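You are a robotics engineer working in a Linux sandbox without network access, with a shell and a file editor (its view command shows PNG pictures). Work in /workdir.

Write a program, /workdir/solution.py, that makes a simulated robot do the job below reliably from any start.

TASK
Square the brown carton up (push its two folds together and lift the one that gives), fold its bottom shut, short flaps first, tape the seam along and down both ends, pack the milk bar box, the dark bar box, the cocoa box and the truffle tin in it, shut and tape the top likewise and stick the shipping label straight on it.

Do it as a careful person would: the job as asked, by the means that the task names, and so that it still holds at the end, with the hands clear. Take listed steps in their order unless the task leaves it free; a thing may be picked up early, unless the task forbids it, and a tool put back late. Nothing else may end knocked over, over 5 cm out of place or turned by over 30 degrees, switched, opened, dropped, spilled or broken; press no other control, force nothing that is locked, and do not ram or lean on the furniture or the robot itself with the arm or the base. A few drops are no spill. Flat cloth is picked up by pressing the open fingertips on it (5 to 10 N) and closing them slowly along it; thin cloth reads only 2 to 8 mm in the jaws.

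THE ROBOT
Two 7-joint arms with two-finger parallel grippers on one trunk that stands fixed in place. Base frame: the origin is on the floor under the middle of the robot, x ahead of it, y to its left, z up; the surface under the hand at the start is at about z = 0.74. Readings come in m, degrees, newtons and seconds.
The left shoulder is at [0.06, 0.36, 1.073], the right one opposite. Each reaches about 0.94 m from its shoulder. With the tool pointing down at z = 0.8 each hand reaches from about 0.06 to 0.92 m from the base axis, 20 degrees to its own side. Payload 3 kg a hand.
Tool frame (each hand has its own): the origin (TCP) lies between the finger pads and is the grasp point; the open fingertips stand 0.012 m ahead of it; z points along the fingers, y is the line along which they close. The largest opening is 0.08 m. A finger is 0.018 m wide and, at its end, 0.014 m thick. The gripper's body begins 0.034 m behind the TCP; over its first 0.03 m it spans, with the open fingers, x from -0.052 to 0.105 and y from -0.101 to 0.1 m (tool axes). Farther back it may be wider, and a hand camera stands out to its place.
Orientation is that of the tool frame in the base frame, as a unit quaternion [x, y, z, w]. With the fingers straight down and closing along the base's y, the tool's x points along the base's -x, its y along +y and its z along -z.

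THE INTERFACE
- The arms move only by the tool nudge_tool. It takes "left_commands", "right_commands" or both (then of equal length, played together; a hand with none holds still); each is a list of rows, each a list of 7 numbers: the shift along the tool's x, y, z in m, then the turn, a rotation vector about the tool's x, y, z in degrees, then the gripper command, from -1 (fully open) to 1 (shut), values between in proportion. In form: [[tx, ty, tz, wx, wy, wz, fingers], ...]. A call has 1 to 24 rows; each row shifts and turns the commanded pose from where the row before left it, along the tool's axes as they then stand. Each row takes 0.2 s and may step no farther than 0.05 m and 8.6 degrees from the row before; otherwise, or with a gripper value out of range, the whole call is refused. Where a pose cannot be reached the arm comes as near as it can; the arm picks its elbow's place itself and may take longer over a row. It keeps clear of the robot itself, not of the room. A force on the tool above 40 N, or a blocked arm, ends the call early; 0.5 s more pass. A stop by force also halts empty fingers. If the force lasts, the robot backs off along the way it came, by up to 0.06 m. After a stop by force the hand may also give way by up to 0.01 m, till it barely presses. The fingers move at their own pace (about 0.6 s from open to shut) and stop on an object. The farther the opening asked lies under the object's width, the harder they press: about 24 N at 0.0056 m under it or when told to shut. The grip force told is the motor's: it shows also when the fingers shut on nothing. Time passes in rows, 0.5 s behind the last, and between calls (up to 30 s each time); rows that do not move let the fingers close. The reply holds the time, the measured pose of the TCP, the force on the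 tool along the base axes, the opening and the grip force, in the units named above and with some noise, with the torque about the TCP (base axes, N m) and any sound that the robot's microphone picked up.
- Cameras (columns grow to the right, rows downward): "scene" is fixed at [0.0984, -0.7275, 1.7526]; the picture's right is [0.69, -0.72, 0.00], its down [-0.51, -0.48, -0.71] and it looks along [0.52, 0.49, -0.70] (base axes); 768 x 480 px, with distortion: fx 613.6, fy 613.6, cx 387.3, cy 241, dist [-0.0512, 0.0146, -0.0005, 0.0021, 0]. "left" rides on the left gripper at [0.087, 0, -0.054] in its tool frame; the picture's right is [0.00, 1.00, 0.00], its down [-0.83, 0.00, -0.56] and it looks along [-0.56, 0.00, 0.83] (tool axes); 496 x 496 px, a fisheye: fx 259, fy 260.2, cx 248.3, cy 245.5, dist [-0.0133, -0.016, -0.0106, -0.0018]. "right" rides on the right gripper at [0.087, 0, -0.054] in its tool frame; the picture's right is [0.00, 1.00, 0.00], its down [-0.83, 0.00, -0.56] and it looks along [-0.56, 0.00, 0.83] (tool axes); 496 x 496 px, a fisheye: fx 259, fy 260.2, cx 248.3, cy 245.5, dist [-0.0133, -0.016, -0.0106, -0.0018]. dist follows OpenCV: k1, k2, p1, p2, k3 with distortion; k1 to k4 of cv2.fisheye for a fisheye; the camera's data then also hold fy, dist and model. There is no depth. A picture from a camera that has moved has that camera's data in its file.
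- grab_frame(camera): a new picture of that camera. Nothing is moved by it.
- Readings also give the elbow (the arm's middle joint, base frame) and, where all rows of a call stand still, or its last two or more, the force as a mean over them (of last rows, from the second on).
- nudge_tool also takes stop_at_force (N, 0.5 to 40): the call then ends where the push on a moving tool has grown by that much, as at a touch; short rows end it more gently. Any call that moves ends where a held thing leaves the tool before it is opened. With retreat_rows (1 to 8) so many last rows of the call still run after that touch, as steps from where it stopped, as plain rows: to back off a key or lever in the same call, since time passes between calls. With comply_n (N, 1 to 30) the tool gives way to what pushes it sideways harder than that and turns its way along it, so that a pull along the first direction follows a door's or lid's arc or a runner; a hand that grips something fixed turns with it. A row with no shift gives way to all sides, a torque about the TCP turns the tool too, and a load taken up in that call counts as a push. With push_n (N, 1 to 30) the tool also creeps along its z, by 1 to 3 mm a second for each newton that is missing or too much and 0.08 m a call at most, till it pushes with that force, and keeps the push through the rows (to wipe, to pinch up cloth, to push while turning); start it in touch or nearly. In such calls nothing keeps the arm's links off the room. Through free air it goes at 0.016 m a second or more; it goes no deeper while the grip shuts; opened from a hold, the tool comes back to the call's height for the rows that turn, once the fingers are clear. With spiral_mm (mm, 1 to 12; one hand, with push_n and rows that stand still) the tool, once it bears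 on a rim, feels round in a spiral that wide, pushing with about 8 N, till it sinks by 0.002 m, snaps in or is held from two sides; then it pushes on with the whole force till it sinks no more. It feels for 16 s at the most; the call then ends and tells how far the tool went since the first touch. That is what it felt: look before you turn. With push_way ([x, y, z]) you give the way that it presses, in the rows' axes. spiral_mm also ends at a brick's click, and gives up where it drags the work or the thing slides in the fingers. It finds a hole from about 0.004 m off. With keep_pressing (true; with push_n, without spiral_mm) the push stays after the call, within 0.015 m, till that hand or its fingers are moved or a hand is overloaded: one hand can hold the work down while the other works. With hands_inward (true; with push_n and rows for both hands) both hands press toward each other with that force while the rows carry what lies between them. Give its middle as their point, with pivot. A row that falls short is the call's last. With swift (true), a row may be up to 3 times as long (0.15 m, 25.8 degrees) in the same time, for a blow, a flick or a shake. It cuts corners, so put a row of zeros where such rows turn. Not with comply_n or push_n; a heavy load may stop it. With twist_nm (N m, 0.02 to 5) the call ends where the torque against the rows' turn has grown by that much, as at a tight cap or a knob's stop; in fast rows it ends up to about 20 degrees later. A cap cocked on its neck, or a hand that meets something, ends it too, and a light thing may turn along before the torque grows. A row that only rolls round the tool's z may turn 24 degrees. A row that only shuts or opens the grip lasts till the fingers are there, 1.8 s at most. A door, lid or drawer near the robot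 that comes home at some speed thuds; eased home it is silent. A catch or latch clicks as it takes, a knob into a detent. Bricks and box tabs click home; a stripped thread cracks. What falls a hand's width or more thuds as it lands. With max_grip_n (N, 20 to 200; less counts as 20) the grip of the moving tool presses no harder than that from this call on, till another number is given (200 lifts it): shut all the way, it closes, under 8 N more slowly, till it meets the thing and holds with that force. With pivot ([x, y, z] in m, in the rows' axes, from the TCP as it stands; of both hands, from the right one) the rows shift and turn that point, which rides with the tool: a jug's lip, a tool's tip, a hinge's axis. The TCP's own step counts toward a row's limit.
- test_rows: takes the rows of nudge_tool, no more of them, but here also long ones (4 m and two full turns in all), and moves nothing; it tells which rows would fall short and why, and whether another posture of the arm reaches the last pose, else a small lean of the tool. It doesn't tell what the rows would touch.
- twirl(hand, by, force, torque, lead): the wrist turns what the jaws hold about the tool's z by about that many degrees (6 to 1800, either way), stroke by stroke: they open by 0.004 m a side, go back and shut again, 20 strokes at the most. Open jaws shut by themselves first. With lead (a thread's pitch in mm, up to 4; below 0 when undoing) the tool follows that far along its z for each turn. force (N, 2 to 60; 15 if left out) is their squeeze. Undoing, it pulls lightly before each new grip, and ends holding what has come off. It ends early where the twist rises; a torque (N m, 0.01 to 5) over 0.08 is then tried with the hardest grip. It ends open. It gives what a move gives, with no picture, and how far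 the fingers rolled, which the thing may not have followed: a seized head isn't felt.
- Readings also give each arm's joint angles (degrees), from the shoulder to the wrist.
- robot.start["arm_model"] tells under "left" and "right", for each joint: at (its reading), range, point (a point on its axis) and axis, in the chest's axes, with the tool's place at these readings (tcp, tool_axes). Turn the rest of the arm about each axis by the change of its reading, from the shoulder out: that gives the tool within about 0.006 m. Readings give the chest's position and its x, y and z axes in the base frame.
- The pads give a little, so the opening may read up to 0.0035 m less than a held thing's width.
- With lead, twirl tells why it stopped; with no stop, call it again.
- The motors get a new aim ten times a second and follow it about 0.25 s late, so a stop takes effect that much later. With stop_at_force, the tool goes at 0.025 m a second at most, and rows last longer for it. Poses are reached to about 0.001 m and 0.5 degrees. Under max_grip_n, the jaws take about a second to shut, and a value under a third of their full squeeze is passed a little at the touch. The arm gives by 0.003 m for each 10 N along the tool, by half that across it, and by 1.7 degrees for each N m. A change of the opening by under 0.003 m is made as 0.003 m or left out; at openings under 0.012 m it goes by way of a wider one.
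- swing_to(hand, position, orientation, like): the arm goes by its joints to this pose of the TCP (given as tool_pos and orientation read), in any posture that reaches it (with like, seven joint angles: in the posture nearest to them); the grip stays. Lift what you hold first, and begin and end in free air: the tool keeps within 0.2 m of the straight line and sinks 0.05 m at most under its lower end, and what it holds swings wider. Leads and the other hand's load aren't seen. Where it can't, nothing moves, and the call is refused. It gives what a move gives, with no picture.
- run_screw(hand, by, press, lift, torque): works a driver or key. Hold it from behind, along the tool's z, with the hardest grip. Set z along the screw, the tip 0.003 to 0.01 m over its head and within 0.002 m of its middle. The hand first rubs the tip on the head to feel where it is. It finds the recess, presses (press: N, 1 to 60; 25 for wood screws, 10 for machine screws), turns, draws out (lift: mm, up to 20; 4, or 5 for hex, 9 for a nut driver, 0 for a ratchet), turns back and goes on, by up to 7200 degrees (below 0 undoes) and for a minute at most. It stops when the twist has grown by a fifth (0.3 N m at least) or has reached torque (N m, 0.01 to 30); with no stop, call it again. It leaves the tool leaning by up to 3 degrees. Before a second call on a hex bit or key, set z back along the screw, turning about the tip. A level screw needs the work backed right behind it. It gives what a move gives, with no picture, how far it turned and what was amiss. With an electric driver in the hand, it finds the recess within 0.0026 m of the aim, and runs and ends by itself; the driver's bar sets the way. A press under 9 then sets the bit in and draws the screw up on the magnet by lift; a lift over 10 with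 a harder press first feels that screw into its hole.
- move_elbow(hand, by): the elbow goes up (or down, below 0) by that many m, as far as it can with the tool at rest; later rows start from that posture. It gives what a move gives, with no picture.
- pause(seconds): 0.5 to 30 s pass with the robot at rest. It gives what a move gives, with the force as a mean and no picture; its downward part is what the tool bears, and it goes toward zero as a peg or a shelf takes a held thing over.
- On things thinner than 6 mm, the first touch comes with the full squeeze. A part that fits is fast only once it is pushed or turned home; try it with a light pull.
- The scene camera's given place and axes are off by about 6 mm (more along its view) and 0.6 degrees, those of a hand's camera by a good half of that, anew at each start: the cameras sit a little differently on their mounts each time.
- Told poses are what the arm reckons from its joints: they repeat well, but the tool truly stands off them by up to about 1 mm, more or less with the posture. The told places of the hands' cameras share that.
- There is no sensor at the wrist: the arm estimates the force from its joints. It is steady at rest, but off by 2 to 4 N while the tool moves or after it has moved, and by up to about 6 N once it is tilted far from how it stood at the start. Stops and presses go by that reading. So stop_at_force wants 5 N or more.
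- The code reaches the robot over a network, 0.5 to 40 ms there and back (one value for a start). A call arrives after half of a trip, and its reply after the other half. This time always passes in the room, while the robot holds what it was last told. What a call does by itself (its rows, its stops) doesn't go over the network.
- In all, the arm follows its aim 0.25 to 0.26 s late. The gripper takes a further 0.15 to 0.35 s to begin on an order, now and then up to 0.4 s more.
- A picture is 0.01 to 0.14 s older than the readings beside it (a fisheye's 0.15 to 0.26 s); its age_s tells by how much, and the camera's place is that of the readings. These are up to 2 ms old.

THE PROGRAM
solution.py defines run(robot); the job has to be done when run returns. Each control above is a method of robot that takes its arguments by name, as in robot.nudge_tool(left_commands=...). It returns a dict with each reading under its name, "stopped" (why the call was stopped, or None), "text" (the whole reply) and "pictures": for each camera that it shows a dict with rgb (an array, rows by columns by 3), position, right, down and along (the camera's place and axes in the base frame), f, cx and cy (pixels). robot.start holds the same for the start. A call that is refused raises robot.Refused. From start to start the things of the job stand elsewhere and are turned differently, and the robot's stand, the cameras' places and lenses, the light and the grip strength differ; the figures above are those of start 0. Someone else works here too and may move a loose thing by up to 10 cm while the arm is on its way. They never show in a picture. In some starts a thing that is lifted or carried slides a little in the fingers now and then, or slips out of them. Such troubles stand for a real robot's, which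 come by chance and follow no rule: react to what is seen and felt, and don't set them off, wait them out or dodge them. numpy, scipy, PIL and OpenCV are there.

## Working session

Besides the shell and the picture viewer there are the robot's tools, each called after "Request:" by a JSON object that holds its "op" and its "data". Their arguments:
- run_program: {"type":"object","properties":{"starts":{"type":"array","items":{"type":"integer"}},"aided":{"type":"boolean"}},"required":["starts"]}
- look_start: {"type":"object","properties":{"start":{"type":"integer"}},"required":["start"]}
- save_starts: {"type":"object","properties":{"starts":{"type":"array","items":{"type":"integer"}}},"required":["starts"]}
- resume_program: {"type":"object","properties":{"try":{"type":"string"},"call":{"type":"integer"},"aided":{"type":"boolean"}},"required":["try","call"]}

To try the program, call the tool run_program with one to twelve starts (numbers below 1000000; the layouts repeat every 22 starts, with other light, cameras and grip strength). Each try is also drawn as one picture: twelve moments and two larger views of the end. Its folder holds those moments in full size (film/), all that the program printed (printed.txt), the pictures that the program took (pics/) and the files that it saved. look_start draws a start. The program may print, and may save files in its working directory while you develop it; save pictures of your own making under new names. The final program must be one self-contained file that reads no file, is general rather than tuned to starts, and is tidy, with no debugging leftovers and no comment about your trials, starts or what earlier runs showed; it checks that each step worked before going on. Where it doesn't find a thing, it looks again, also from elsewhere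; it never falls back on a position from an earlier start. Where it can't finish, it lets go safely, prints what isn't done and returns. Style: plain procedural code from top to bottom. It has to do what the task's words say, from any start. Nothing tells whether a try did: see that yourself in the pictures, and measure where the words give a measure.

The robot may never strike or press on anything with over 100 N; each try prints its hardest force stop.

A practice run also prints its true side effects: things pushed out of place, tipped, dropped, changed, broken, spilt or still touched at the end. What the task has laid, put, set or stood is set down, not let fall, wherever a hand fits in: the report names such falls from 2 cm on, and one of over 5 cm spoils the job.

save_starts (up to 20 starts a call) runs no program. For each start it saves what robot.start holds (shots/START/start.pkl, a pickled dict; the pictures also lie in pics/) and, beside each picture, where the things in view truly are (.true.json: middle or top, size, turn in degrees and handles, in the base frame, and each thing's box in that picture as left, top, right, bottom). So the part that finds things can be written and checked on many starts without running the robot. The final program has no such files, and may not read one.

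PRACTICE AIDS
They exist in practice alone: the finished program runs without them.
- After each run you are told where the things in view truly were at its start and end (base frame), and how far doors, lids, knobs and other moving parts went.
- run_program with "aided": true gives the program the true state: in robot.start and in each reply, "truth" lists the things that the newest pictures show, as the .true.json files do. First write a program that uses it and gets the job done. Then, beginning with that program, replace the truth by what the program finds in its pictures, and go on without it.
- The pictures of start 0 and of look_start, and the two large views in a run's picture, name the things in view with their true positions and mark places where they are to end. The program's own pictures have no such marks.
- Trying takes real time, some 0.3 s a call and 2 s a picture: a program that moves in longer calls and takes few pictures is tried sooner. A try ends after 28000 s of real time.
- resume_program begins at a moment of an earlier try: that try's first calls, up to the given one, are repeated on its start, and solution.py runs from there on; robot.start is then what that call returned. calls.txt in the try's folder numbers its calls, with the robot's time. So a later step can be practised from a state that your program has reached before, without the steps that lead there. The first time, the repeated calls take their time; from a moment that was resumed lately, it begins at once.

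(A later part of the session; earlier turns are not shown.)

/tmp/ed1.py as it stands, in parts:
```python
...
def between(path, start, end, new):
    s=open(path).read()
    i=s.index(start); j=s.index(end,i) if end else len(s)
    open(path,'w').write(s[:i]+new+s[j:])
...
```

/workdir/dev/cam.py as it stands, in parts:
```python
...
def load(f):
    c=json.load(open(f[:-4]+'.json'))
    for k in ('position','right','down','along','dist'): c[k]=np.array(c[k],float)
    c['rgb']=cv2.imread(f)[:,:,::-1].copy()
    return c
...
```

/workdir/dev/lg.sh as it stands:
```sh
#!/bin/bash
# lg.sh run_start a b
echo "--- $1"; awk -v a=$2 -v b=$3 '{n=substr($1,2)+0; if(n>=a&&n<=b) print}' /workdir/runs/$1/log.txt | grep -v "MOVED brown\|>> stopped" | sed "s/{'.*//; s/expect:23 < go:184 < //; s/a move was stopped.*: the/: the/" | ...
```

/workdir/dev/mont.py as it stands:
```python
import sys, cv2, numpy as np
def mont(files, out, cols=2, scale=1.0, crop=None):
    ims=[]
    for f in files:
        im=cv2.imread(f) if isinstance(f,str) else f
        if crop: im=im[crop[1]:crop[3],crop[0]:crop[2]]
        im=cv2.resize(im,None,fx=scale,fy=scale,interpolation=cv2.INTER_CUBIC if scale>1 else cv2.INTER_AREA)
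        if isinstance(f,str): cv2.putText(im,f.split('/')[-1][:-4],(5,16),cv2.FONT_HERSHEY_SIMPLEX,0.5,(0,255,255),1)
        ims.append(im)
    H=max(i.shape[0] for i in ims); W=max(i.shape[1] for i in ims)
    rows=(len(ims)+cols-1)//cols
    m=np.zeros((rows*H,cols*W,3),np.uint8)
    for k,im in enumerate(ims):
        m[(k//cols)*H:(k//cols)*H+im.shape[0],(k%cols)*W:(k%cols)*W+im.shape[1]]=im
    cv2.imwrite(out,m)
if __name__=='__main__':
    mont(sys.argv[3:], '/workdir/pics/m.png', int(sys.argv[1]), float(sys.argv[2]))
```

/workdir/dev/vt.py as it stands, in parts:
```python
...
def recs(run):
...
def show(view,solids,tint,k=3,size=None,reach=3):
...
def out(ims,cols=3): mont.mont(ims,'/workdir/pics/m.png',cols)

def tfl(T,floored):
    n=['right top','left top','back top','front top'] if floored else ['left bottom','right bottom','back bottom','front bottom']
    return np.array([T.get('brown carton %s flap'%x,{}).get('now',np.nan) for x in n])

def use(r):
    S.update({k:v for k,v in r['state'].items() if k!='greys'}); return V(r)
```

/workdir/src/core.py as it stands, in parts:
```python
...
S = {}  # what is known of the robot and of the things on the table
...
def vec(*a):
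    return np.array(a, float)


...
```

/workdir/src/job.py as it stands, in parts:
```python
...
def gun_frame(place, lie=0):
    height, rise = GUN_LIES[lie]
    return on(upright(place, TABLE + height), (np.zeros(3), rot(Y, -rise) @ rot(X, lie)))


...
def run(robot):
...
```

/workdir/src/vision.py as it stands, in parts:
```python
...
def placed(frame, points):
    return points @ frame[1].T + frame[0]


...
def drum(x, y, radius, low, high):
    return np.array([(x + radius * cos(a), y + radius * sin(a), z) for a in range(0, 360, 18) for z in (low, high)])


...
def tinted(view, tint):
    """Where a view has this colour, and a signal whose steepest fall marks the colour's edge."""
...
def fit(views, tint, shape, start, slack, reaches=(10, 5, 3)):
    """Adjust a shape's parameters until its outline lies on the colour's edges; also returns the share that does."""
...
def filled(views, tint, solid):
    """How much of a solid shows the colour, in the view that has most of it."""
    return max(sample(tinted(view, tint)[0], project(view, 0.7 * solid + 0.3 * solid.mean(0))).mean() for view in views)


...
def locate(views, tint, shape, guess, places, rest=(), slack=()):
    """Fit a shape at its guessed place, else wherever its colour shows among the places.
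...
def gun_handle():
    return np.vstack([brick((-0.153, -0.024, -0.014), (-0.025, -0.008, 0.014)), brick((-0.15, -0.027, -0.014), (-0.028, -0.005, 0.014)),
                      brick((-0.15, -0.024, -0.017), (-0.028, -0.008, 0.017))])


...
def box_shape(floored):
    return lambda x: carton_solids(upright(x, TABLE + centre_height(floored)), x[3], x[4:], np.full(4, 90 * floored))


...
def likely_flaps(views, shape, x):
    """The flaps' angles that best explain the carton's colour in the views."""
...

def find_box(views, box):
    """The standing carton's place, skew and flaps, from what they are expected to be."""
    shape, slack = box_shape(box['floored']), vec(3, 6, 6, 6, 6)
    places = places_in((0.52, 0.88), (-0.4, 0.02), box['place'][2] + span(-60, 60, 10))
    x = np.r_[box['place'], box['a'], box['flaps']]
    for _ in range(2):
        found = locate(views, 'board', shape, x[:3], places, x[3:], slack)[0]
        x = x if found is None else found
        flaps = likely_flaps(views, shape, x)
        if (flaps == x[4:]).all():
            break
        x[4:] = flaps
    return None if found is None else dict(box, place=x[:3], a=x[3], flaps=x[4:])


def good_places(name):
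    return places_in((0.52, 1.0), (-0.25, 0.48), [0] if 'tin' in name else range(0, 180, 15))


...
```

```bash
cd /workdir; dev/lg.sh 083_start40 0 2000 230 | cut -c1-230 | head -120; cat /tmp/t34.py; cat /tmp/ed1.py
```

```text
--- 083_start40
#0 === step 0 finding the things t=0
#13 mount right [-1.4  0.3  6.4  0.  -0.   0.1] 2 0
#25 mount left [ 0.1  0.2  3.2  0.  -0.  -0.1] 2 0
#25 lying (0.759 -0.191 -13) e(-0.3 0.9 0.1) q0.84 a3
#25 gun (0.804 -0.585 9) e(-0.3 1.9 0.3) q0.95 lie 0
#25 dark  (0.686 0.030 62) e(5.5 -1.1 -0.0) q0.58
#25 mount right [-1.4  0.2  6.1  0.1  0.   0.2] 2 2
#25 mount left [0.5 1.1 2.1 0.7 0.  0.3] 2 5
#25 label (0.898 0.056 -10) e(-1.6 1.8 0.4) q1.00
#29 gun (0.803 -0.587 9) e(-1.4 0.2 0.0) q0.95 lie 0
#29 === step 1 making room t=39
#33 move dark bar box [ 0.68   0.033 61.527] -> [  0.651   0.225 121.527]
#34 MOVED dark bar box [0.681, 0.031, 0.758] 62.0 [0.733, -0.002, 0.758] 64.0
#37 missed dark bar box dp[-0.7 -0.3 -0.8] dr[-0.1 -0.1  0.1] F[ 1  1 -1] g68.0/0
#41 move dark bar box [ 0.739 -0.005 64.252] -> [ 0.628  0.248 64.252]
#49 DROP left [0.701 0.079 0.861] [-0.003  0.017 -1.   ]
#50 TROUBLE call:1955 < go:176 < go_one:194 < travel:226 < move_good:1599 < <genexpr>:1631 < make_room:1631 < attempt:1805 dropped on purpose
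#50 dp[0. 0. 0.] dr[0. 0. 0.] F[ 1  0 -1] g0.0/29 [  7  43  20  89 -18  51 -84] dp[0. 0. 0.] dr[0. 0. 0.] F[3 2 1] g80.1/0 [-12  39  -8  64   1  88 -19]
#51 KT=0 FB=0 FT=0 LB=0 LT=0 LW=2 RT=-0 
#61 lying (0.758 -0.190 -14) e(-1.2 1.8 -0.1) q1.00 a2
#71 fallen (0, 1, 2) None [ 0.695  0.068 58.885] q0.50
#71 fallen (0, 1, 2) 0.01 [  0.691   0.074  66.005   0.015 -26.609  -0.239] q0.82
#71 fallen (0, 1, 2) 0.036 [  0.69    0.074  66.036   0.016 -26.567  -0.094] q0.82
#71 fallen (0, 2, 1) None [ 0.693  0.066 54.909] q0.47
#71 fallen (0, 2, 1) 0.01 [ 0.689  0.074 34.235  0.009 20.892 17.98 ] q0.52
#71 fallen (0, 2, 1) 0.036 [ 0.687  0.077 40.128  0.016 19.082 26.284] q0.55
#71 fallen (1, 2, 0) None None q0.00
#71 fallen (1, 2, 0) 0.01 None q0.00
#71 fallen (1, 2, 0) 0.036 None q0.00
#71 move milk bar box [ 0.752  0.145 15.016] -> [  0.697   0.178 -44.984]
#87 dark  (0.693 0.068 72) e(4.6 -0.4 7.8) q0.94
#87 move dark bar box [  0.693   0.068  71.84   -0.006 -17.467 -19.212] -> [ 0.674  0.06  11.84 ]
#91 missed dark bar box dp[ 1.6 -0.1  7.1] dr[ 0.2  0.2 -0.3] F[-3  1 14] g67.2/0
#95 dark  (0.694 0.067 71) e(4.7 -0.2 7.5) q1.00
#95 move dark bar box [  0.694   0.067  71.477  -0.006 -17.275 -18.935] -> [ 0.674  0.06  11.477]
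#99 missed dark bar box dp[ 0.8 -0.2  6.5] dr[ 0.1  0.4 -0.3] F[ 0 -1 12] g67.2/0
#103 dark  (0.694 0.067 72) e(5.5 -0.5 7.7) q1.00
#103 move dark bar box [  0.694   0.067  71.659  -0.006 -17.097 -18.791] -> [ 0.674  0.06  11.659]
#107 missed dark bar box dp[1.3 0.  6.5] dr[ 0.5  0.7 -0. ] F[-1  3 15] g67.5/0
#111 dark  (0.695 0.066 72) e(5.5 0.1 7.7) q1.00
#111 move dark bar box [  0.695   0.066  71.698  -0.006 -16.875 -21.322] -> [ 0.674  0.06  11.698]
#113 TROUBLE go_one:194 < take_good:1573 < move_good:1597 < <genexpr>:1631 < make_room:1631 < attempt:1805 : the force on the tool passed its limit at 40 N (the readings are from after the stop); the commanded pose is now the meas
#113 dp[0. 0. 0.] dr[0. 0. 0.] F[-2 -1  0] g67.8/0 [ 32  48   3  91 -66  54 -24] dp[-0.1  0.1  0.4] dr[ 0.2  0.1 -0.1] F[1 2 0] g80.1/0 [ -6 -13   0 134   7  53 -55]
#114 KB=0 FB=0 FT=0 LB=0 LT=0 LW=2 RB=-0 
#125 lying (0.758 -0.190 -14) e(-1.3 1.9 -0.1) q1.00 a2
#129 dark  (0.697 0.066 72) e(5.7 -1.0 7.7) q1.00
#129 move dark bar box [  0.697   0.066  71.724  -0.006 -16.999 -20.48 ] -> [ 0.674  0.06  11.724]
#131 TROUBLE go_one:194 < take_good:1573 < move_good:1597 < <genexpr>:1631 < make_room:1631 < attempt:1805 : the force on the tool passed its limit at 40 N (the readings are from after the stop); the commanded pose is now the meas
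#131 dp[0. 0. 0.] dr[0. 0. 0.] F[-1  0  2] g67.8/0 [ 31  48   4  89 -65  55 -25] dp[-0.1 -0.2  0.1] dr[0. 0. 0.] F[1 2 2] g80.1/0 [ -6 -13   0 134   7  54 -55]
#132 KB=0 FB=0 FT=0 LB=0 LT=0 LW=2 RB=-0 
#143 lying (0.758 -0.191 -14) e(-1.0 1.6 -0.1) q1.00 a2
#147 dark  (0.697 0.066 72) e(5.8 -1.2 7.8) q0.98
#147 move dark bar box [  0.697   0.066  71.769  -0.006 -17.142 -20.261] -> [ 0.674  0.06  11.769]
#151 missed dark bar box dp[-0.  -0.6  7.9] dr[ 0.3  0.7 -0.3] F[-4  1 18] g67.5/0
#155 dark  (0.697 0.066 71) e(5.8 -0.9 7.2) q1.00
#155 move dark bar box [  0.697   0.066  71.172  -0.006 -17.031 -19.959] -> [ 0.674  0.06  11.172]
#159 missed dark bar box dp[ 0.5 -1.3  7.3] dr[ 0.3  0.5 -0.2] F[-1  0 16] g67.2/0
#163 dark  (0.697 0.066 71) e(5.3 -0.8 7.3) q0.96
#163 move dark bar box [  0.697   0.066  71.338  -0.006 -16.905 -19.899] -> [ 0.674  0.06  11.338]
#167 missed dark bar box dp[0.8 0.5 7. ] dr[0.5 0.3 0.1] F[-2  2 18] g67.5/0
#171 dark  (0.698 0.067 71) e(5.0 -0.4 7.4) q0.98
#171 move dark bar box [  0.698   0.067  71.36   -0.006 -16.839 -19.742] -> [ 0.674  0.06  11.36 ]
#175 missed dark bar box dp[ 0.5 -0.3  6.6] dr[0.2 0.3 0.4] F[ 1  1 12] g67.2/0
#179 dark  (0.699 0.066 72) e(5.4 -0.7 7.6) q1.00
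#179 move dark bar box [  0.699   0.066  71.561  -0.006 -16.89  -19.68 ] -> [ 0.674  0.06  11.561]
#183 missed dark bar box dp[ 0.6 -1.1  6.7] dr[ 0.5  0.3 -0. ] F[-3  1 15] g67.5/0
#187 dark  (0.700 0.065 72) e(5.2 -0.1 7.7) q0.98
#187 move dark bar box [  0.7     0.065  71.659  -0.005 -16.751 -19.583] -> [ 0.674  0.06  11.659]
#191 missed dark bar box dp[1.4 0.1 6.6] dr[0.6 0.5 0.5] F[-2  3 14] g67.5/0
#195 dark  (0.701 0.064 72) e(5.4 -0.6 7.1) q1.00
#195 move dark bar box [  0.701   0.064  72.138  -0.005 -16.514 -21.957] -> [ 0.674  0.06  12.138]
#199 missed dark bar box dp[ 0.  -0.7  8.2] dr[0.7 0.5 0.4] F[-4  3 17] g67.5/0
#203 dark  (0.702 0.064 72) e(6.1 -0.8 7.1) q1.00
#203 move dark bar box [  0.702   0.064  72.118  -0.005 -16.617 -21.749] -> [ 0.674  0.06  12.118]
#207 missed dark bar box dp[ 0.2 -2.   8. ] dr[0.2 0.6 0. ] F[-3  1 16] g67.2/0
#211 dark  (0.704 0.064 73) e(5.7 -1.0 7.5) q1.00
#211 awkward ['dark bar box']
#219 lying (0.758 -0.190 -13) e(-0.9 1.8 -0.0) q1.00 a2
#219 === step 2 opening the carton t=295
#225 drag dp[1.5 0.7 2.7] dr[0.1 0.1 0.1] F[4 3 4] g79.8/0 0.0099
#233 lying (0.658 -0.210 2) e(-1.3 1.0 0.2) q0.96 a2
#240 lying (0.658 -0.212 2) e(-1.3 -0.7 0.4) q0.77 a2
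#255 lying (0.674 -0.220 30) e(-1.4 1.5 0.1) q0.93 a37
#258 swing right [ 0.546 -0.364  1.051] [ -5 -16  -4 155 123  48 -56] [-35 -18  24 156 124  55 -51]
#272 lying NOT SEEN q0.12
#272 box (0.670 -0.229 -45) e(-0.2 2.1 0.1) q0.81 a47 [ 0  0  2 -1] true a47 [0, 0, 0, 0]
#272 === step 3 squaring it up t=395
#294 box (0.685 -0.198 -18) e(-1.0 1.7 -0.8) q0.82 a88 [  0   1 -27 -29] true a88 [0, 0, -29, -28]
#294 === step 4 folding the short bottom flaps t=442
#304 swing right [ 0.539 -0.345  1.159] [-102   46  120  124  -37   77  -13] [  0 -18   0 126   6  66 -47]
#309 box (0.684 -0.200 -17) e(-2.1 1.5 -0.3) q0.81 a89 [ 65  65 -28 -29] true a88 [64, 67, -29, -29]
#309 === step 5 folding the long bottom flaps t=476
#328 box (0.685 -0.198 -17) e(-1.5 2.2 -0.5) q0.87 a87 [82 80 51 46] true a88 [89, 89, 52, 46]
#328 === step 6 taping the bottom t=514
#332 gun (0.803 -0.587 9) e(-1.2 0.2 0.0) q0.96 lie 0
#336 gun hover [ 1.6 -2.3 -0.5] q0.94
#338 gun grip dp[ 1.2 -0.7  0.2] dr[ 0.1 -0.1  0.1] F[-2  2  3] g21.8/37
#340 DROP right [ 0.748 -0.606  0.904] [ 0.198  0.497 -0.845]
#341 TROUBLE call:1955 < go:176 < go_one:194 < carry_gun:1222 < run_tape:1283 < tape_seam:1336 < attempt:1805 dropped on purpose
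#341 dp[0. 0. 0.] dr[0. 0. 0.] F[ 0 -1 -1] g80.1/0 [ 2  9 41 98 -6 66  0] dp[0. 0. 0.] dr[0. 0. 0.] F[0 2 0] g0.0/28 [-29  45   4  77  32  64   4]
#342 KB=52 FB=46 FT=1 LB=89 LW=88 RB=89 RT=0 
#352 box (0.685 -0.198 -17) e(-1.6 2.1 -0.5) q0.86 a88 [81 81 51 46] true a88 [89, 89, 52, 46]
#356 gun (0.743 -0.587 -40) e(-1.8 1.8 -0.0) q0.96 lie 0
#360 gun hover [ 0.7 -3.2 -0.4] q0.95
#362 gun grip dp[-0.3 -0.2  0.1] dr[-0.   0.2 -0.1] F[0 1 1] g21.8/37
#364 DROP right [ 0.715 -0.593  0.946] [ 0.131  0.601 -0.788]
#365 TROUBLE call:1955 < go:176 < go_one:194 < carry_gun:1222 < run_tape:1283 < tape_seam:1336 < attempt:1805 dropped on purpose
#365 dp[0. 0. 0.] dr[0. 0. 0.] F[ 1 -1 -1] g80.1/0 [ 2  9 40 98 -6 66  0] dp[0. 0. 0.] dr[0. 0. 0.] F[-1  3  3] g0.0/28 [-34  40   8  80  32  73  49]
#366 KB=52 FB=46 FT=1 LB=89 LT=-0 LW=88 RB=89 
#376 box (0.685 -0.195 -17) e(-2.0 2.1 -0.5) q0.85 a88 [81 81 51 46] true a88 [89, 89, 52, 46]
#380 gun NOT SEEN q0.62
#383 gun NOT SEEN q0.62
#386 gun (0.744 -0.449 -92) e(10.8 1.9 4.2) q0.74 lie 90
#386 poke [ 0.743 -0.484  0.848] 0 180
#391 pulled dp[-0.6  0.1 -0.8] dr[0.1 0.2 0. ] F[0 1 0] g4.2/0
#396 gun NOT SEEN q0.62
#399 gun NOT SEEN q0.62
#402 gun (0.745 -0.440 -92) e(10.1 2.2 3.7) q0.73 lie 90
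#402 poke [ 0.744 -0.475  0.848] 0 180
exec(open('/workdir/dev/vt.py').read())
run,a,b=sys.argv[1],int(sys.argv[2]),int(sys.argv[3]); k=int(sys.argv[4]) if len(sys.argv)>4 else 400
ims=[]
for r in recs(run):
    if a<=r['call']<=b:
        im=r['rgb'][:,:,::-1].copy(); cv2.putText(im,'%s %d'%(r['hand'],r['call']),(5,20),0,0.7,(0,255,0),2); ims.append(cv2.resize(im,(k,k)))
out(ims[:12],1200//k)
import re
def sub(path, old, new, count=1):
    s=open(path).read()
    assert s.count(old)>=1, (path, old[:60])
    assert count!=1 or s.count(old)==1, ('multi', path, old[:60])
    open(path,'w').write(s.replace(old,new))
def between(path, start, end, new):
    s=open(path).read()
    i=s.index(start); j=s.index(end,i) if end else len(s)
    open(path,'w').write(s[:i]+new+s[j:])
C,V,J=('/workdir/src/%s.py'%n for n in ('core','vision','job'))
```

```bash
cd /workdir; dev/lg.sh 083_start23 330 420 230; python3 /tmp/t34.py 083_start23 355 364; ls runs/083_start40 runs/083_start40/film
```

```text
--- 083_start23
#333 gun off [-2.   0.8  0.3] [-1.   0.1  0.6] g22.0
#339 >> heard: snap
#339 cut 50.0 heard: snap 6 6 6 4 4 4 4 4 4 6 6 6 6 6 6 4 4 4
#343 swing left [0.5  0.4  1.08] [-56 -27  46 136  21  65 -22] [ -5 -18   0 137   0  61  -5]
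#354 gun (0.789 -0.601 32) e(-1.0 -1.2 0.0) q0.96 lie 0
#362 box (0.684 -0.196 -18) e(-0.3 1.3 0.4) q0.87 a88 [82 81 50 87] true a87 [90, 90, 90, 90]
#364 TROUBLE expect:23 < tape_seam:1340 < attempt:1805 the tape does not hold all along
#364 dp[-0.5  0.2  0.3] dr[-0.1 -0.1 -0.5] F[0 1 0] g80.1/0 [18  7 24 98 -2 66 -2] dp[ 0.3 -0.1  0.5] dr[ 0.2  0.2 -0.1] F[0 0 1] g80.1/0 [ 16 -19 -15 126   0  65 -42]
#365 KB=90 KT=1 FB=90 FT=1 LB=90 LT=-0 LW=87 RB=90 
#374 box (0.684 -0.196 -18) e(-0.2 1.0 0.4) q0.88 a88 [83 81 50 87] true a87 [90, 90, 90, 90]
#378 gun (0.789 -0.601 32) e(-1.3 -1.3 -0.0) q0.96 lie 0
#382 gun hover [ 2.2  0.  -0.3] q0.97
#384 gun grip dp[ 1.1  0.6 -0.2] dr[ 0.1 -0.3 -0.2] F[1 0 0] g22.0/36
#394 gun (0.789 -0.603 31) e(-1.2 -1.1 0.3) q0.96 lie 0
#402 box (0.684 -0.196 -18) e(-0.4 1.2 0.4) q0.87 a88 [92 82 50 88] true a87 [90, 90, 90, 90]
#404 TROUBLE expect:23 < tape_seam:1340 < attempt:1805 the tape does not hold all along
#404 dp[-0.2  0.2 -0.1] dr[-0.1 -0.1 -0. ] F[0 0 0] g80.1/0 [17  7 23 98 -2 66 -2] dp[ 0.4 -0.2  0.4] dr[0.3 0.2 0.1] F[1 0 0] g80.1/0 [ 15 -18 -13 126   0  65 -43]
#405 KB=90 FB=90 FT=1 LB=90 LT=-0 LW=87 RB=90 
#414 box (0.683 -0.196 -18) e(-0.5 1.1 0.3) q0.88 a88 [93 82 50 87] true a87 [90, 90, 90, 90]
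#418 gun (0.789 -0.603 31) e(-1.4 -1.2 0.3) q0.96 lie 0
runs/083_start40:
calls.txt
film
film.png
log.txt
pics
printed.txt
rec.pkl
solution.py
state00.pkl
state01.pkl
state02.pkl
state03.pkl
state04.pkl
state05.pkl
state06.pkl

runs/083_start40/film:
00_0s.png
01_53s.png
02_96s.png
03_151s.png
04_220s.png
05_342s.png
06_526s.png
07_599s.png
08_706s.png
09_881s.png
10_1045s.png
11_1153s.png
```

View /workdir/pics/m.png

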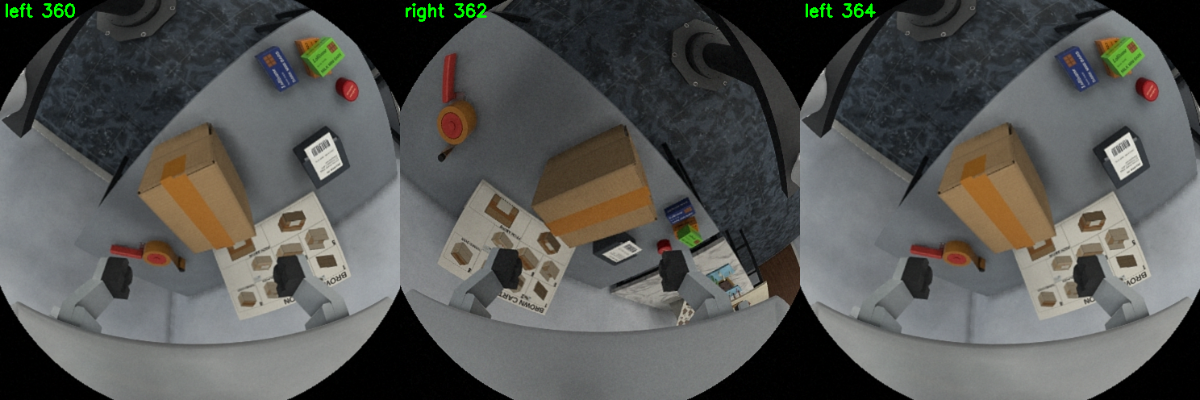

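```bash
cd /workdir; dev/lg.sh 083_start40 402 2000 200 | grep -v "dp\[" | head -60
```

```text
--- 083_start40
#402 gun (0.745 -0.440 -92) e(10.1 2.2 3.7) q0.73 lie 90
#402 poke [ 0.744 -0.475  0.848] 0 180
#407 TROUBLE go_one:194 < pull_gun:1157 < take_gun:1213 < tape_seam:1334 < attempt:1805 : the force on the tool passed its limit at 40 N (the readings are from after the stop); the commanded pose is n
#408 KB=51 FB=46 FT=1 LB=89 LW=88 RB=89 
#419 box (0.684 -0.189 -14) e(-1.5 2.2 -0.0) q0.87 a88 [81 81 50 46] true a88 [89, 89, 51, 46]
#423 gun NOT SEEN q0.62
#426 gun NOT SEEN q0.62
#429 gun (0.745 -0.439 -93) e(10.2 2.7 3.4) q0.73 lie 90
#429 poke [ 0.744 -0.474  0.848] 0 180
#431 swing right [ 0.744 -0.474  1.06 ] [ -55   46   67   80  -42   80 -168] [  -9   26    0   82    0   70 -189]
#440 gun NOT SEEN q0.62
#443 gun NOT SEEN q0.62
#446 gun (0.744 -0.434 -91) e(9.6 3.5 3.7) q0.73 lie 90
#446 poke [ 0.743 -0.47   0.848] 0 180
#456 gun NOT SEEN q0.62
#459 gun NOT SEEN q0.62
#462 gun (0.743 -0.454 -94) e(9.5 2.3 3.4) q0.74 lie 90
#462 poke [ 0.741 -0.489  0.848] 0 180
#472 gun NOT SEEN q0.62
#475 gun NOT SEEN q0.62
#478 gun (0.748 -0.436 -92) e(10.8 3.8 4.5) q0.72 lie 90
#478 poke [ 0.746 -0.471  0.848] 0 180
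#488 gun NOT SEEN q0.62
#491 gun NOT SEEN q0.62
#494 gun (0.750 -0.429 -93) e(11.0 3.4 4.5) q0.73 lie 90
#494 poke [ 0.748 -0.464  0.848] 0 180
#504 gun NOT SEEN q0.62
#507 gun NOT SEEN q0.62
#510 gun (0.748 -0.421 -90) e(11.4 4.5 4.8) q0.73 lie 90
#510 poke [ 0.748 -0.456  0.848] 0 180
#520 gun NOT SEEN q0.62
#523 gun NOT SEEN q0.62
#526 gun (0.750 -0.412 -90) e(10.7 4.6 4.1) q0.70 lie 90
#526 poke [ 0.75  -0.448  0.848] 0 180
#536 gun NOT SEEN q0.62
#539 gun NOT SEEN q0.62
#542 gun (0.753 -0.419 -90) e(10.9 4.0 4.4) q0.73 lie 90
#542 poke [ 0.753 -0.454  0.848] 0 180
#552 gun NOT SEEN q0.62
#555 gun NOT SEEN q0.62
#558 gun (0.745 -0.414 -94) e(0.1 -0.6 -0.1) q0.66 lie -90
#558 poke [ 0.743 -0.445  0.848] 0 90
#562 TROUBLE take_gun:1214 < tape_seam:1334 < attempt:1805 the tape gun could not be taken
#563 KB=51 FB=46 FT=1 LB=89 LT=-0 LW=88 RB=89 
#574 box (0.685 -0.166 -4) e(-1.4 1.6 0.1) q0.82 a87 [81 79 54 46] true a88 [89, 89, 51, 46]
#578 gun NOT SEEN q0.62
#581 gun NOT SEEN q0.62
#584 gun (0.749 -0.403 -94) e(0.7 -0.1 0.4) q0.67 lie -90
#584 poke [ 0.747 -0.435  0.848] 0 90
#592 gun NOT SEEN q0.62
#595 gun NOT SEEN q0.62
#598 gun NOT SEEN q0.62
#602 gun NOT SEEN q0.62
#605 gun NOT SEEN q0.62
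#609 gun NOT SEEN q0.62
#612 gun NOT SEEN q0.62
#615 gun NOT SEEN q0.62
#615 TROUBLE peer:820 < look_at_gun:1100 < take_gun:1202 < tape_seam:1334 < attempt:1805 the tape gun is not to be seen
#616 KB=51 FB=46 FT=1 LB=89 LW=88 RB=89 RT=0 
```

```bash
cd /workdir; python3 /tmp/t34.py 083_start40 374 402; python3 - <<'E'
import pickle
exec(open('/workdir/dev/vt.py').read())
for r in recs('083_start40'):
    if 370<r['call']<620 and r['hand']=='right':
        t=r['truth']['red tape gun']; print(r['call'],t['centre'],t['yaw'],t['tilt'],t['handles'])
E
```

```text
376 [0.733, -0.451, 0.789] -96.0 90 [[0.743, -0.358, 0.772]]
380 [0.733, -0.451, 0.789] -96.0 90 [[0.743, -0.358, 0.772]]
383 [0.733, -0.451, 0.789] -96.0 90 [[0.743, -0.358, 0.772]]
386 [0.733, -0.451, 0.789] -96.0 90 [[0.743, -0.358, 0.772]]
396 [0.735, -0.442, 0.789] -96.0 90 [[0.745, -0.349, 0.772]]
399 [0.735, -0.442, 0.789] -96.0 90 [[0.745, -0.349, 0.772]]
402 [0.735, -0.442, 0.789] -96.0 90 [[0.745, -0.349, 0.772]]
419 [0.735, -0.442, 0.789] -96.0 90 [[0.745, -0.349, 0.772]]
423 [0.735, -0.442, 0.789] -96.0 90 [[0.745, -0.349, 0.772]]
426 [0.735, -0.442, 0.789] -96.0 90 [[0.745, -0.349, 0.772]]
429 [0.735, -0.442, 0.789] -96.0 90 [[0.745, -0.349, 0.772]]
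440 [0.734, -0.438, 0.789] -95.0 90 [[0.742, -0.345, 0.772]]
443 [0.734, -0.438, 0.789] -95.0 90 [[0.742, -0.345, 0.772]]
446 [0.734, -0.438, 0.789] -95.0 90 [[0.742, -0.345, 0.772]]
456 [0.734, -0.456, 0.789] -97.0 90 [[0.745, -0.363, 0.772]]
459 [0.734, -0.456, 0.789] -97.0 90 [[0.745, -0.363, 0.772]]
462 [0.734, -0.456, 0.789] -97.0 90 [[0.745, -0.363, 0.772]]
472 [0.737, -0.44, 0.789] -97.0 90 [[0.748, -0.347, 0.772]]
475 [0.737, -0.44, 0.789] -97.0 90 [[0.748, -0.347, 0.772]]
478 [0.737, -0.44, 0.789] -97.0 90 [[0.748, -0.347, 0.772]]
488 [0.739, -0.432, 0.789] -97.0 90 [[0.75, -0.34, 0.772]]
491 [0.739, -0.432, 0.789] -97.0 90 [[0.75, -0.34, 0.772]]
494 [0.739, -0.432, 0.789] -97.0 90 [[0.75, -0.34, 0.772]]
504 [0.737, -0.425, 0.789] -95.0 90 [[0.745, -0.332, 0.772]]
507 [0.737, -0.425, 0.789] -95.0 90 [[0.745, -0.332, 0.772]]
510 [0.737, -0.425, 0.789] -95.0 90 [[0.745, -0.332, 0.772]]
520 [0.739, -0.417, 0.789] -94.0 90 [[0.745, -0.324, 0.772]]
523 [0.739, -0.417, 0.789] -94.0 90 [[0.745, -0.324, 0.772]]
526 [0.739, -0.417, 0.789] -94.0 90 [[0.745, -0.324, 0.772]]
536 [0.742, -0.423, 0.789] -94.0 90 [[0.748, -0.329, 0.772]]
539 [0.742, -0.423, 0.789] -94.0 90 [[0.748, -0.329, 0.772]]
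542 [0.742, -0.423, 0.789] -94.0 90 [[0.748, -0.329, 0.772]]
552 [0.745, -0.413, 0.789] -94.0 90 [[0.752, -0.32, 0.772]]
555 [0.745, -0.413, 0.789] -94.0 90 [[0.752, -0.32, 0.772]]
558 [0.745, -0.413, 0.789] -94.0 90 [[0.752, -0.32, 0.772]]
574 [0.748, -0.403, 0.789] -94.0 90 [[0.755, -0.309, 0.772]]
578 [0.748, -0.403, 0.789] -94.0 90 [[0.755, -0.309, 0.772]]
581 [0.748, -0.403, 0.789] -94.0 90 [[0.755, -0.309, 0.772]]
584 [0.748, -0.403, 0.789] -94.0 90 [[0.755, -0.309, 0.772]]
592 [0.747, -0.456, 0.817] -93.0 90 [[0.751, -0.379, 0.873]]
595 [0.747, -0.456, 0.817] -93.0 90 [[0.751, -0.379, 0.873]]
598 [0.747, -0.456, 0.817] -93.0 90 [[0.751, -0.379, 0.873]]
602 [0.747, -0.456, 0.817] -93.0 90 [[0.751, -0.379, 0.873]]
605 [0.747, -0.456, 0.817] -93.0 90 [[0.751, -0.379, 0.873]]
609 [0.747, -0.456, 0.817] -93.0 90 [[0.751, -0.379, 0.873]]
612 [0.747, -0.456, 0.817] -93.0 90 [[0.751, -0.379, 0.873]]
615 [0.747, -0.456, 0.817] -93.0 90 [[0.751, -0.379, 0.873]]
```

View /workdir/pics/m.png

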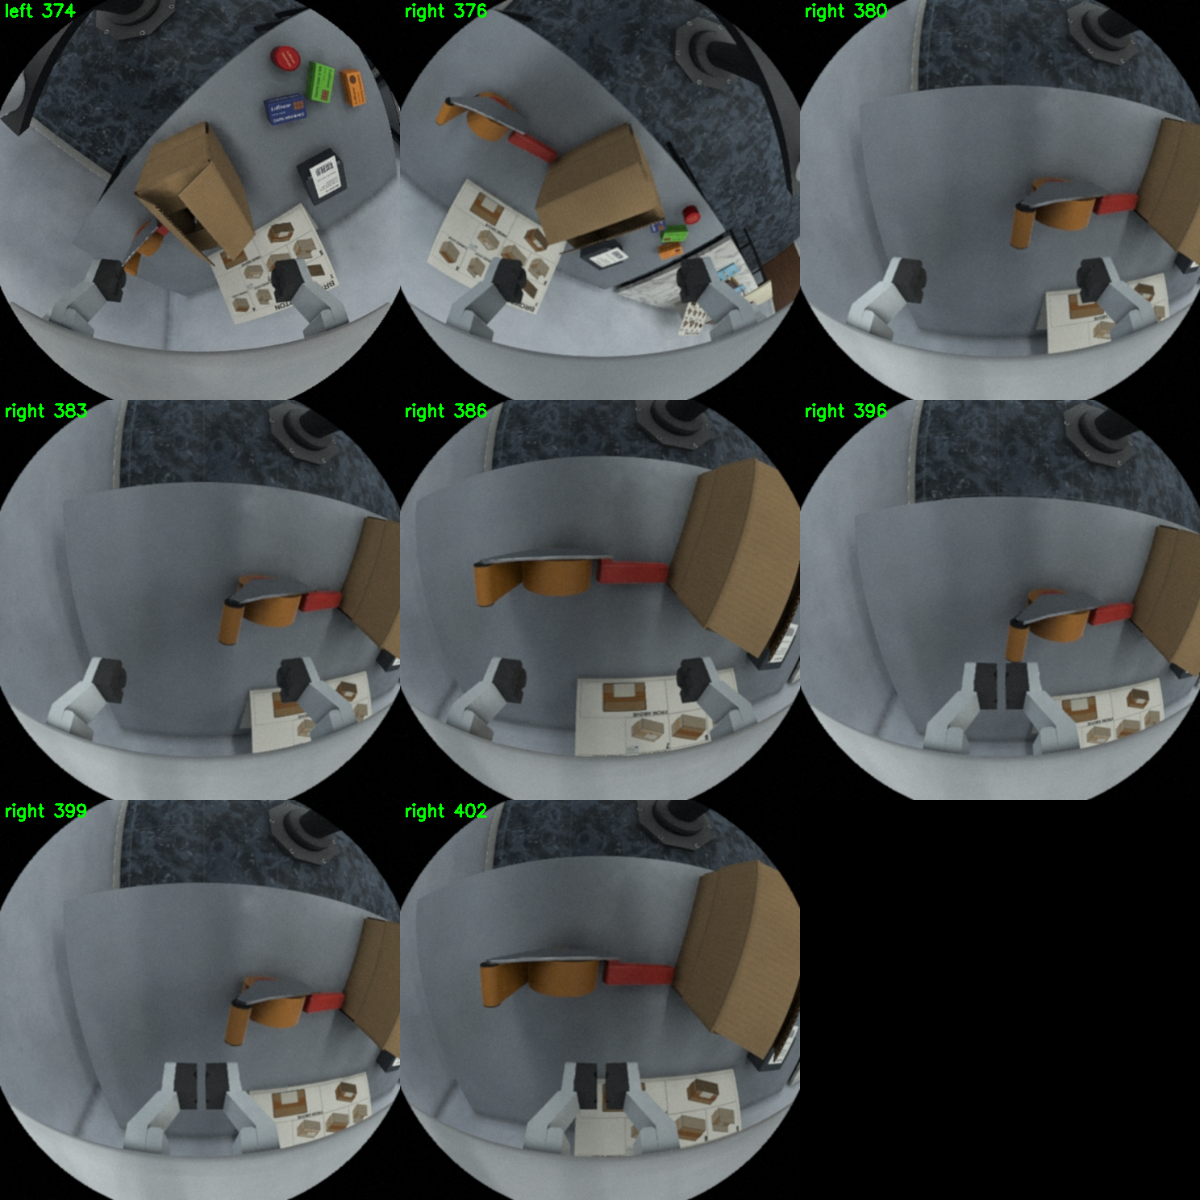

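```bash
cd /workdir; for d in runs/0{69,70,71,72,73,74,75,76,77,78,79,80,81}_*; do [ -f $d/log.txt ] && grep -H "TROUBLE.*\(left the tool\|slipped\|slid\)" $d/log.txt | sed 's/runs.//; s/.log.txt//; s/expect:23 < //; s/go:1.. < //; s/go_one:... < //; s/< attempt.*/ /' | cut -c1-130; done | head -60; ls runs | cut -c1-3 | uniq -c | tail -16 | tr '\n' ' '
```

```text
069_start10:#561 TROUBLE take_gun:1021 < tape_seam:1072  
069_start4:#426 TROUBLE travel:220 < stow:1415 < pack:1449  
069_start4:#550 TROUBLE roll_on:1052 < tape_seam:1089  
074_start11:#423 TROUBLE travel:220 < stow:1512 < pack:1545  
074_start13:#532 TROUBLE take_gun:1108 < tape_seam:1168  
074_start15:#36 TROUBLE rise:725 < take_good:1450 < move_good:1465 < <genexpr>:1491 < make_room:1491  
074_start15:#529 TROUBLE check_gun:1130 < tape_seam:1176  
074_start16:#178 TROUBLE travel:220 < tape_seam:1172  
074_start4:#38 TROUBLE set_down:747 < move_good:1467 < <genexpr>:1491 < make_room:1491  
074_start4:#563 TROUBLE set_down:747 < lay_gun:1115 < tape_seam:1218  
076_start16:#209 TROUBLE carry_gun:1181 < run_tape:1241 < tape_seam:1293  
076_start16:#233 TROUBLE travel:226 < run_tape:1242 < tape_seam:1293  
078_start11:#210 TROUBLE carry_gun:1182 < run_tape:1242 < tape_seam:1294  
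078_start11:#375 TROUBLE rise:744 < take_good:1527 < pack:1621  
078_start11:#459 TROUBLE rise:744 < take_good:1527 < pack:1621  
078_start13:#64 TROUBLE rise:744 < take_good:1527 < move_good:1542 < <genexpr>:1569 < make_room:1569  
078_start15:#562 TROUBLE carry_gun:1182 < lay_gun:1186 < tape_seam:1295  
078_start16:#180 TROUBLE take_gun:1169 < tape_seam:1292  
078_start2:#501 TROUBLE carry_gun:1182 < run_tape:1242 < tape_seam:1294  
078_start4:#214 TROUBLE carry_gun:1182 < run_tape:1242 < tape_seam:1294  
078_start4:#297 TROUBLE carry_gun:1182 < lay_gun:1186 < tape_seam:1295  
078_start4:#525 TROUBLE travel:226 < stow:1590 < pack:1623  
078_start5:#320 TROUBLE rise:744 < take_good:1527 < pack:1621  
078_start5:#435 TROUBLE travel:226 < stow:1590 < pack:1623  
078_start5:#540 TROUBLE carry_gun:1182 < run_tape:1242 < tape_seam:1294  
078_start7:#308 TROUBLE carry_gun:1182 < run_tape:1242 < tape_seam:1294  
      4 068       8 069       1 070       1 071       1 072       1 073      12 074       1 075       1 076       1 077      12 078       1 079       1 080       1 081      10 082       3 083 
```

```bash
cd /workdir; cat > /tmp/t50.py <<'E'
exec(open('/workdir/dev/vt.py').read())
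R=[r for r in recs('083_start23') if r['call'] in (360,362)]
views=[use(r) for r in R]
box=dict(S['box']); print(box)
shape=box_shape(box['floored']); x=np.r_[box['place'],box['a'],box['flaps']]
slack=np.r_[0.02,0.02,12,3,6,6,6,6]
x1,q=fit(views,'board',shape,x,slack); print(x1,q, likely_flaps(views,shape,x1))
x2=x1.copy(); x2[6]=50; x2,q=fit(views,'board',shape,x2,slack); print(x2,q)
ims=[]
for v in views:
    ims+=[show(v,shape(x1),'board'),show(v,shape(x2),'board'),cv2.resize(cv2.cvtColor((tinted(v,'board')[0]*255).astype(np.uint8),8),(400,400))]
out(ims)
E
python3 /tmp/t50.py
```

```text
{'place': array([  0.683,  -0.197, -17.6  ]), 'a': np.float64(87.95562459121403), 'floored': False, 'flaps': array([90., 90., 90., 90.])}
[  0.684  -0.196 -17.746  87.811  82.404  81.388  91.285  86.937] 0.882903981264637 [82.404 81.388 50.87  86.937]
[  0.684  -0.196 -17.674  87.712  82.877  80.87   49.971  86.694] 0.8604651162790697
```

View /workdir/pics/m.png

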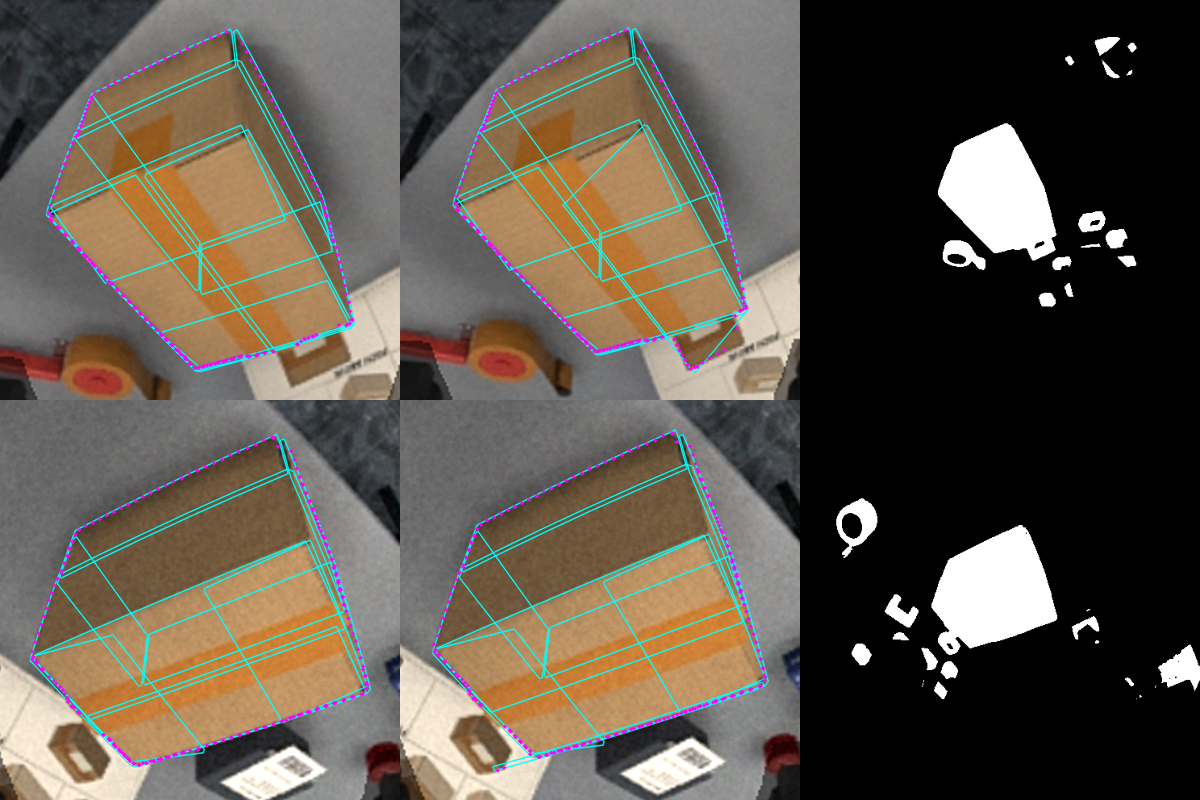

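```bash
cd /workdir; nproc; cp -r src /tmp/src_bak3; cat > /tmp/e50.py <<'E'
exec(open('/tmp/ed1.py').read())
between(V,"    x = np.r_[box['place'], box['a'], box['flaps']]\n","def good_places","""    x, best = np.r_[box['place'], box['a'], box['flaps']], 0
    for _ in range(3):
        found, support = locate(views, 'board', shape, x[:3], places, x[3:], slack)
        if support > best:
            x, best, box = found, support, dict(box, place=found[:3], a=found[3], flaps=found[4:])
        elif best:
            break
        flaps = likely_flaps(views, shape, x)
        if (flaps == x[4:]).all():
            break
        x = np.r_[x[:4], flaps]
    S['support'] = best  # DEV
    return box if best else None


""")
E
python3 /tmp/e50.py; cat > /tmp/t51.py <<'E'
exec(open('/workdir/dev/vt.py').read())
import multiprocessing as mp, os
new=find_box
old_src=open('/tmp/src_bak3/vision.py').read(); i=old_src.index('def find_box'); exec(old_src[i:old_src.index('def good_places')],G); old=find_box
def one(run):
    res=[]
    R=recs(run+'/../'+run)
    for a,b in zip(R,R[1:]):
        if a['hand']=='left' and b['hand']=='right' and b['call']-a['call']==2 and (b['phase'] or 0)>=3 and b['phase']<17:
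            views=[use(a),use(b)]; box=dict(S['box'])
            if S['lying']: continue
            t=tfl(b['truth'],box['floored'])
            o,n=old(views,dict(box)),new(views,dict(box))
            if (o is None)!=(n is None) or (o is not None and np.abs(o['flaps']-n['flaps']).max()>6):
                res.append('%s %d ph%d exp %s true %s old %s new %s'%(run,b['call'],b['phase'],box['flaps'].round(),t,o and o['flaps'].round(),n and n['flaps'].round()))
            else: res.append(None)
    return res
runs=[os.path.basename(d) for p in ('078','082','083') for d in glob.glob('/workdir/runs/%s_*'%p)]
def recs(run):
    out=[]
    with open('/workdir/runs/%s/rec.pkl'%run.split('/')[0],'rb') as f:
        while True:
            try: out.append(pickle.load(f))
            except EOFError: break
    S['greys']={}
    for r in out:
        if r['hand'] not in S['greys']: use(r)
    return out
with mp.Pool(4) as p: all=sum(p.map(one,runs),[])
print(len(all)); print('\n'.join([x for x in all if x][:40]))
E
OMP_NUM_THREADS=1 timeout 560 python3 /tmp/t51.py
```

```text
2
246
083_start23 362 ph6 exp [90. 90. 90. 90.] true [90.  90.  90.3 90.2] old [82. 81. 50. 87.] new [82. 81. 91. 87.]
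083_start23 402 ph6 exp [90. 90. 90. 90.] true [90.  90.  90.3 90.2] old [92. 82. 50. 88.] new [91. 85. 92. 88.]
083_start23 442 ph6 exp [90. 90. 90. 90.] true [90.  90.  90.3 90.2] old [83. 81. 50. 93.] new [83. 82. 91. 91.]
083_start23 482 ph6 exp [90. 90. 90. 90.] true [90.  90.  90.3 90.2] old [92. 83. 50. 87.] new [91. 85. 92. 87.]
083_start23 522 ph6 exp [90. 90. 90. 90.] true [90.  90.  90.3 90.2] old [83. 81. 50. 87.] new [83. 85. 91. 88.]
```

```bash
cd /workdir; sed -e "s/(b\['phase'\] or 0)>=3 and b\['phase'\]<17/b['phase'] in (5,15,4,13)/" -e "s/if S\['lying'\]: continue/box['flaps']=vec(90,90,90,90) if b['phase'] in (5,15) else np.r_[box['flaps'][:2],48,48]/" -e "s/o,n=old(views,dict(box)),new(views,dict(box))/n=new(views,dict(box)); o=dict(flaps=t)/" -e "s/np.abs(o\['flaps'\]-n\['flaps'\]).max()>6/np.abs(o['flaps']-n['flaps'])[2:].max()>9/" -e "s/Pool(4)/Pool(2)/" /tmp/t51.py > /tmp/t52.py; OMP_NUM_THREADS=1 timeout 560 python3 /tmp/t52.py | cut -c1-170 | head -20
cat > /tmp/t53.py <<'E'
exec(open('/workdir/dev/vt.py').read())
R=[r for r in recs('083_start40') if r['call'] in (376,380,383,386,578,581,584)]
for r in R:
    v=use(r); t=r['truth']['red tape gun']; o=[]
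    for lie in (90,-90):
      for short in (0,1):
        h=gun_handle() if not short else np.minimum(gun_handle(),(-0.036,1,1))
        shape=lambda x:[placed(gun_frame(x,lie),h)]
        p,q=fit([v],'red',shape,vec(*t['centre'][:2],t['yaw']),vec(.02,.02,12),(10,8,5,3))
        o.append('%d%s q%.2f f%.2f/%.2f'%(lie,'s'*short,q,filled([v],'red',shape(p)[0]),filled([v],'orange',placed(gun_frame(p,lie),drum(0.038,0.01,0.06,-0.02,0.02)))))
    print(r['call'],' | '.join(o))
E
python3 /tmp/t53.py
```

```text
54

376 90 q0.88 f0.91/0.55 | 90s q0.89 f0.89/0.54 | -90 q0.95 f0.88/0.35 | -90s q0.86 f0.90/0.34
380 90 q0.74 f0.79/0.57 | 90s q0.78 f0.99/0.57 | -90 q0.82 f1.00/0.44 | -90s q0.81 f1.00/0.46
383 90 q0.70 f0.71/0.56 | 90s q0.74 f0.93/0.56 | -90 q0.81 f1.00/0.42 | -90s q0.81 f1.00/0.44
386 90 q0.91 f1.00/0.90 | 90s q0.95 f1.00/0.88 | -90 q0.91 f1.00/0.71 | -90s q0.91 f1.00/0.70
578 90 q0.61 f0.67/0.37 | 90s q0.64 f0.82/0.39 | -90 q0.77 f0.95/0.40 | -90s q0.75 f0.98/0.40
581 90 q0.68 f0.53/0.57 | 90s q0.72 f0.75/0.54 | -90 q0.82 f1.00/0.39 | -90s q0.81 f1.00/0.42
584 90 q0.84 f1.00/0.79 | 90s q0.96 f1.00/0.82 | -90 q1.00 f1.00/0.66 | -90s q0.98 f1.00/0.66
```

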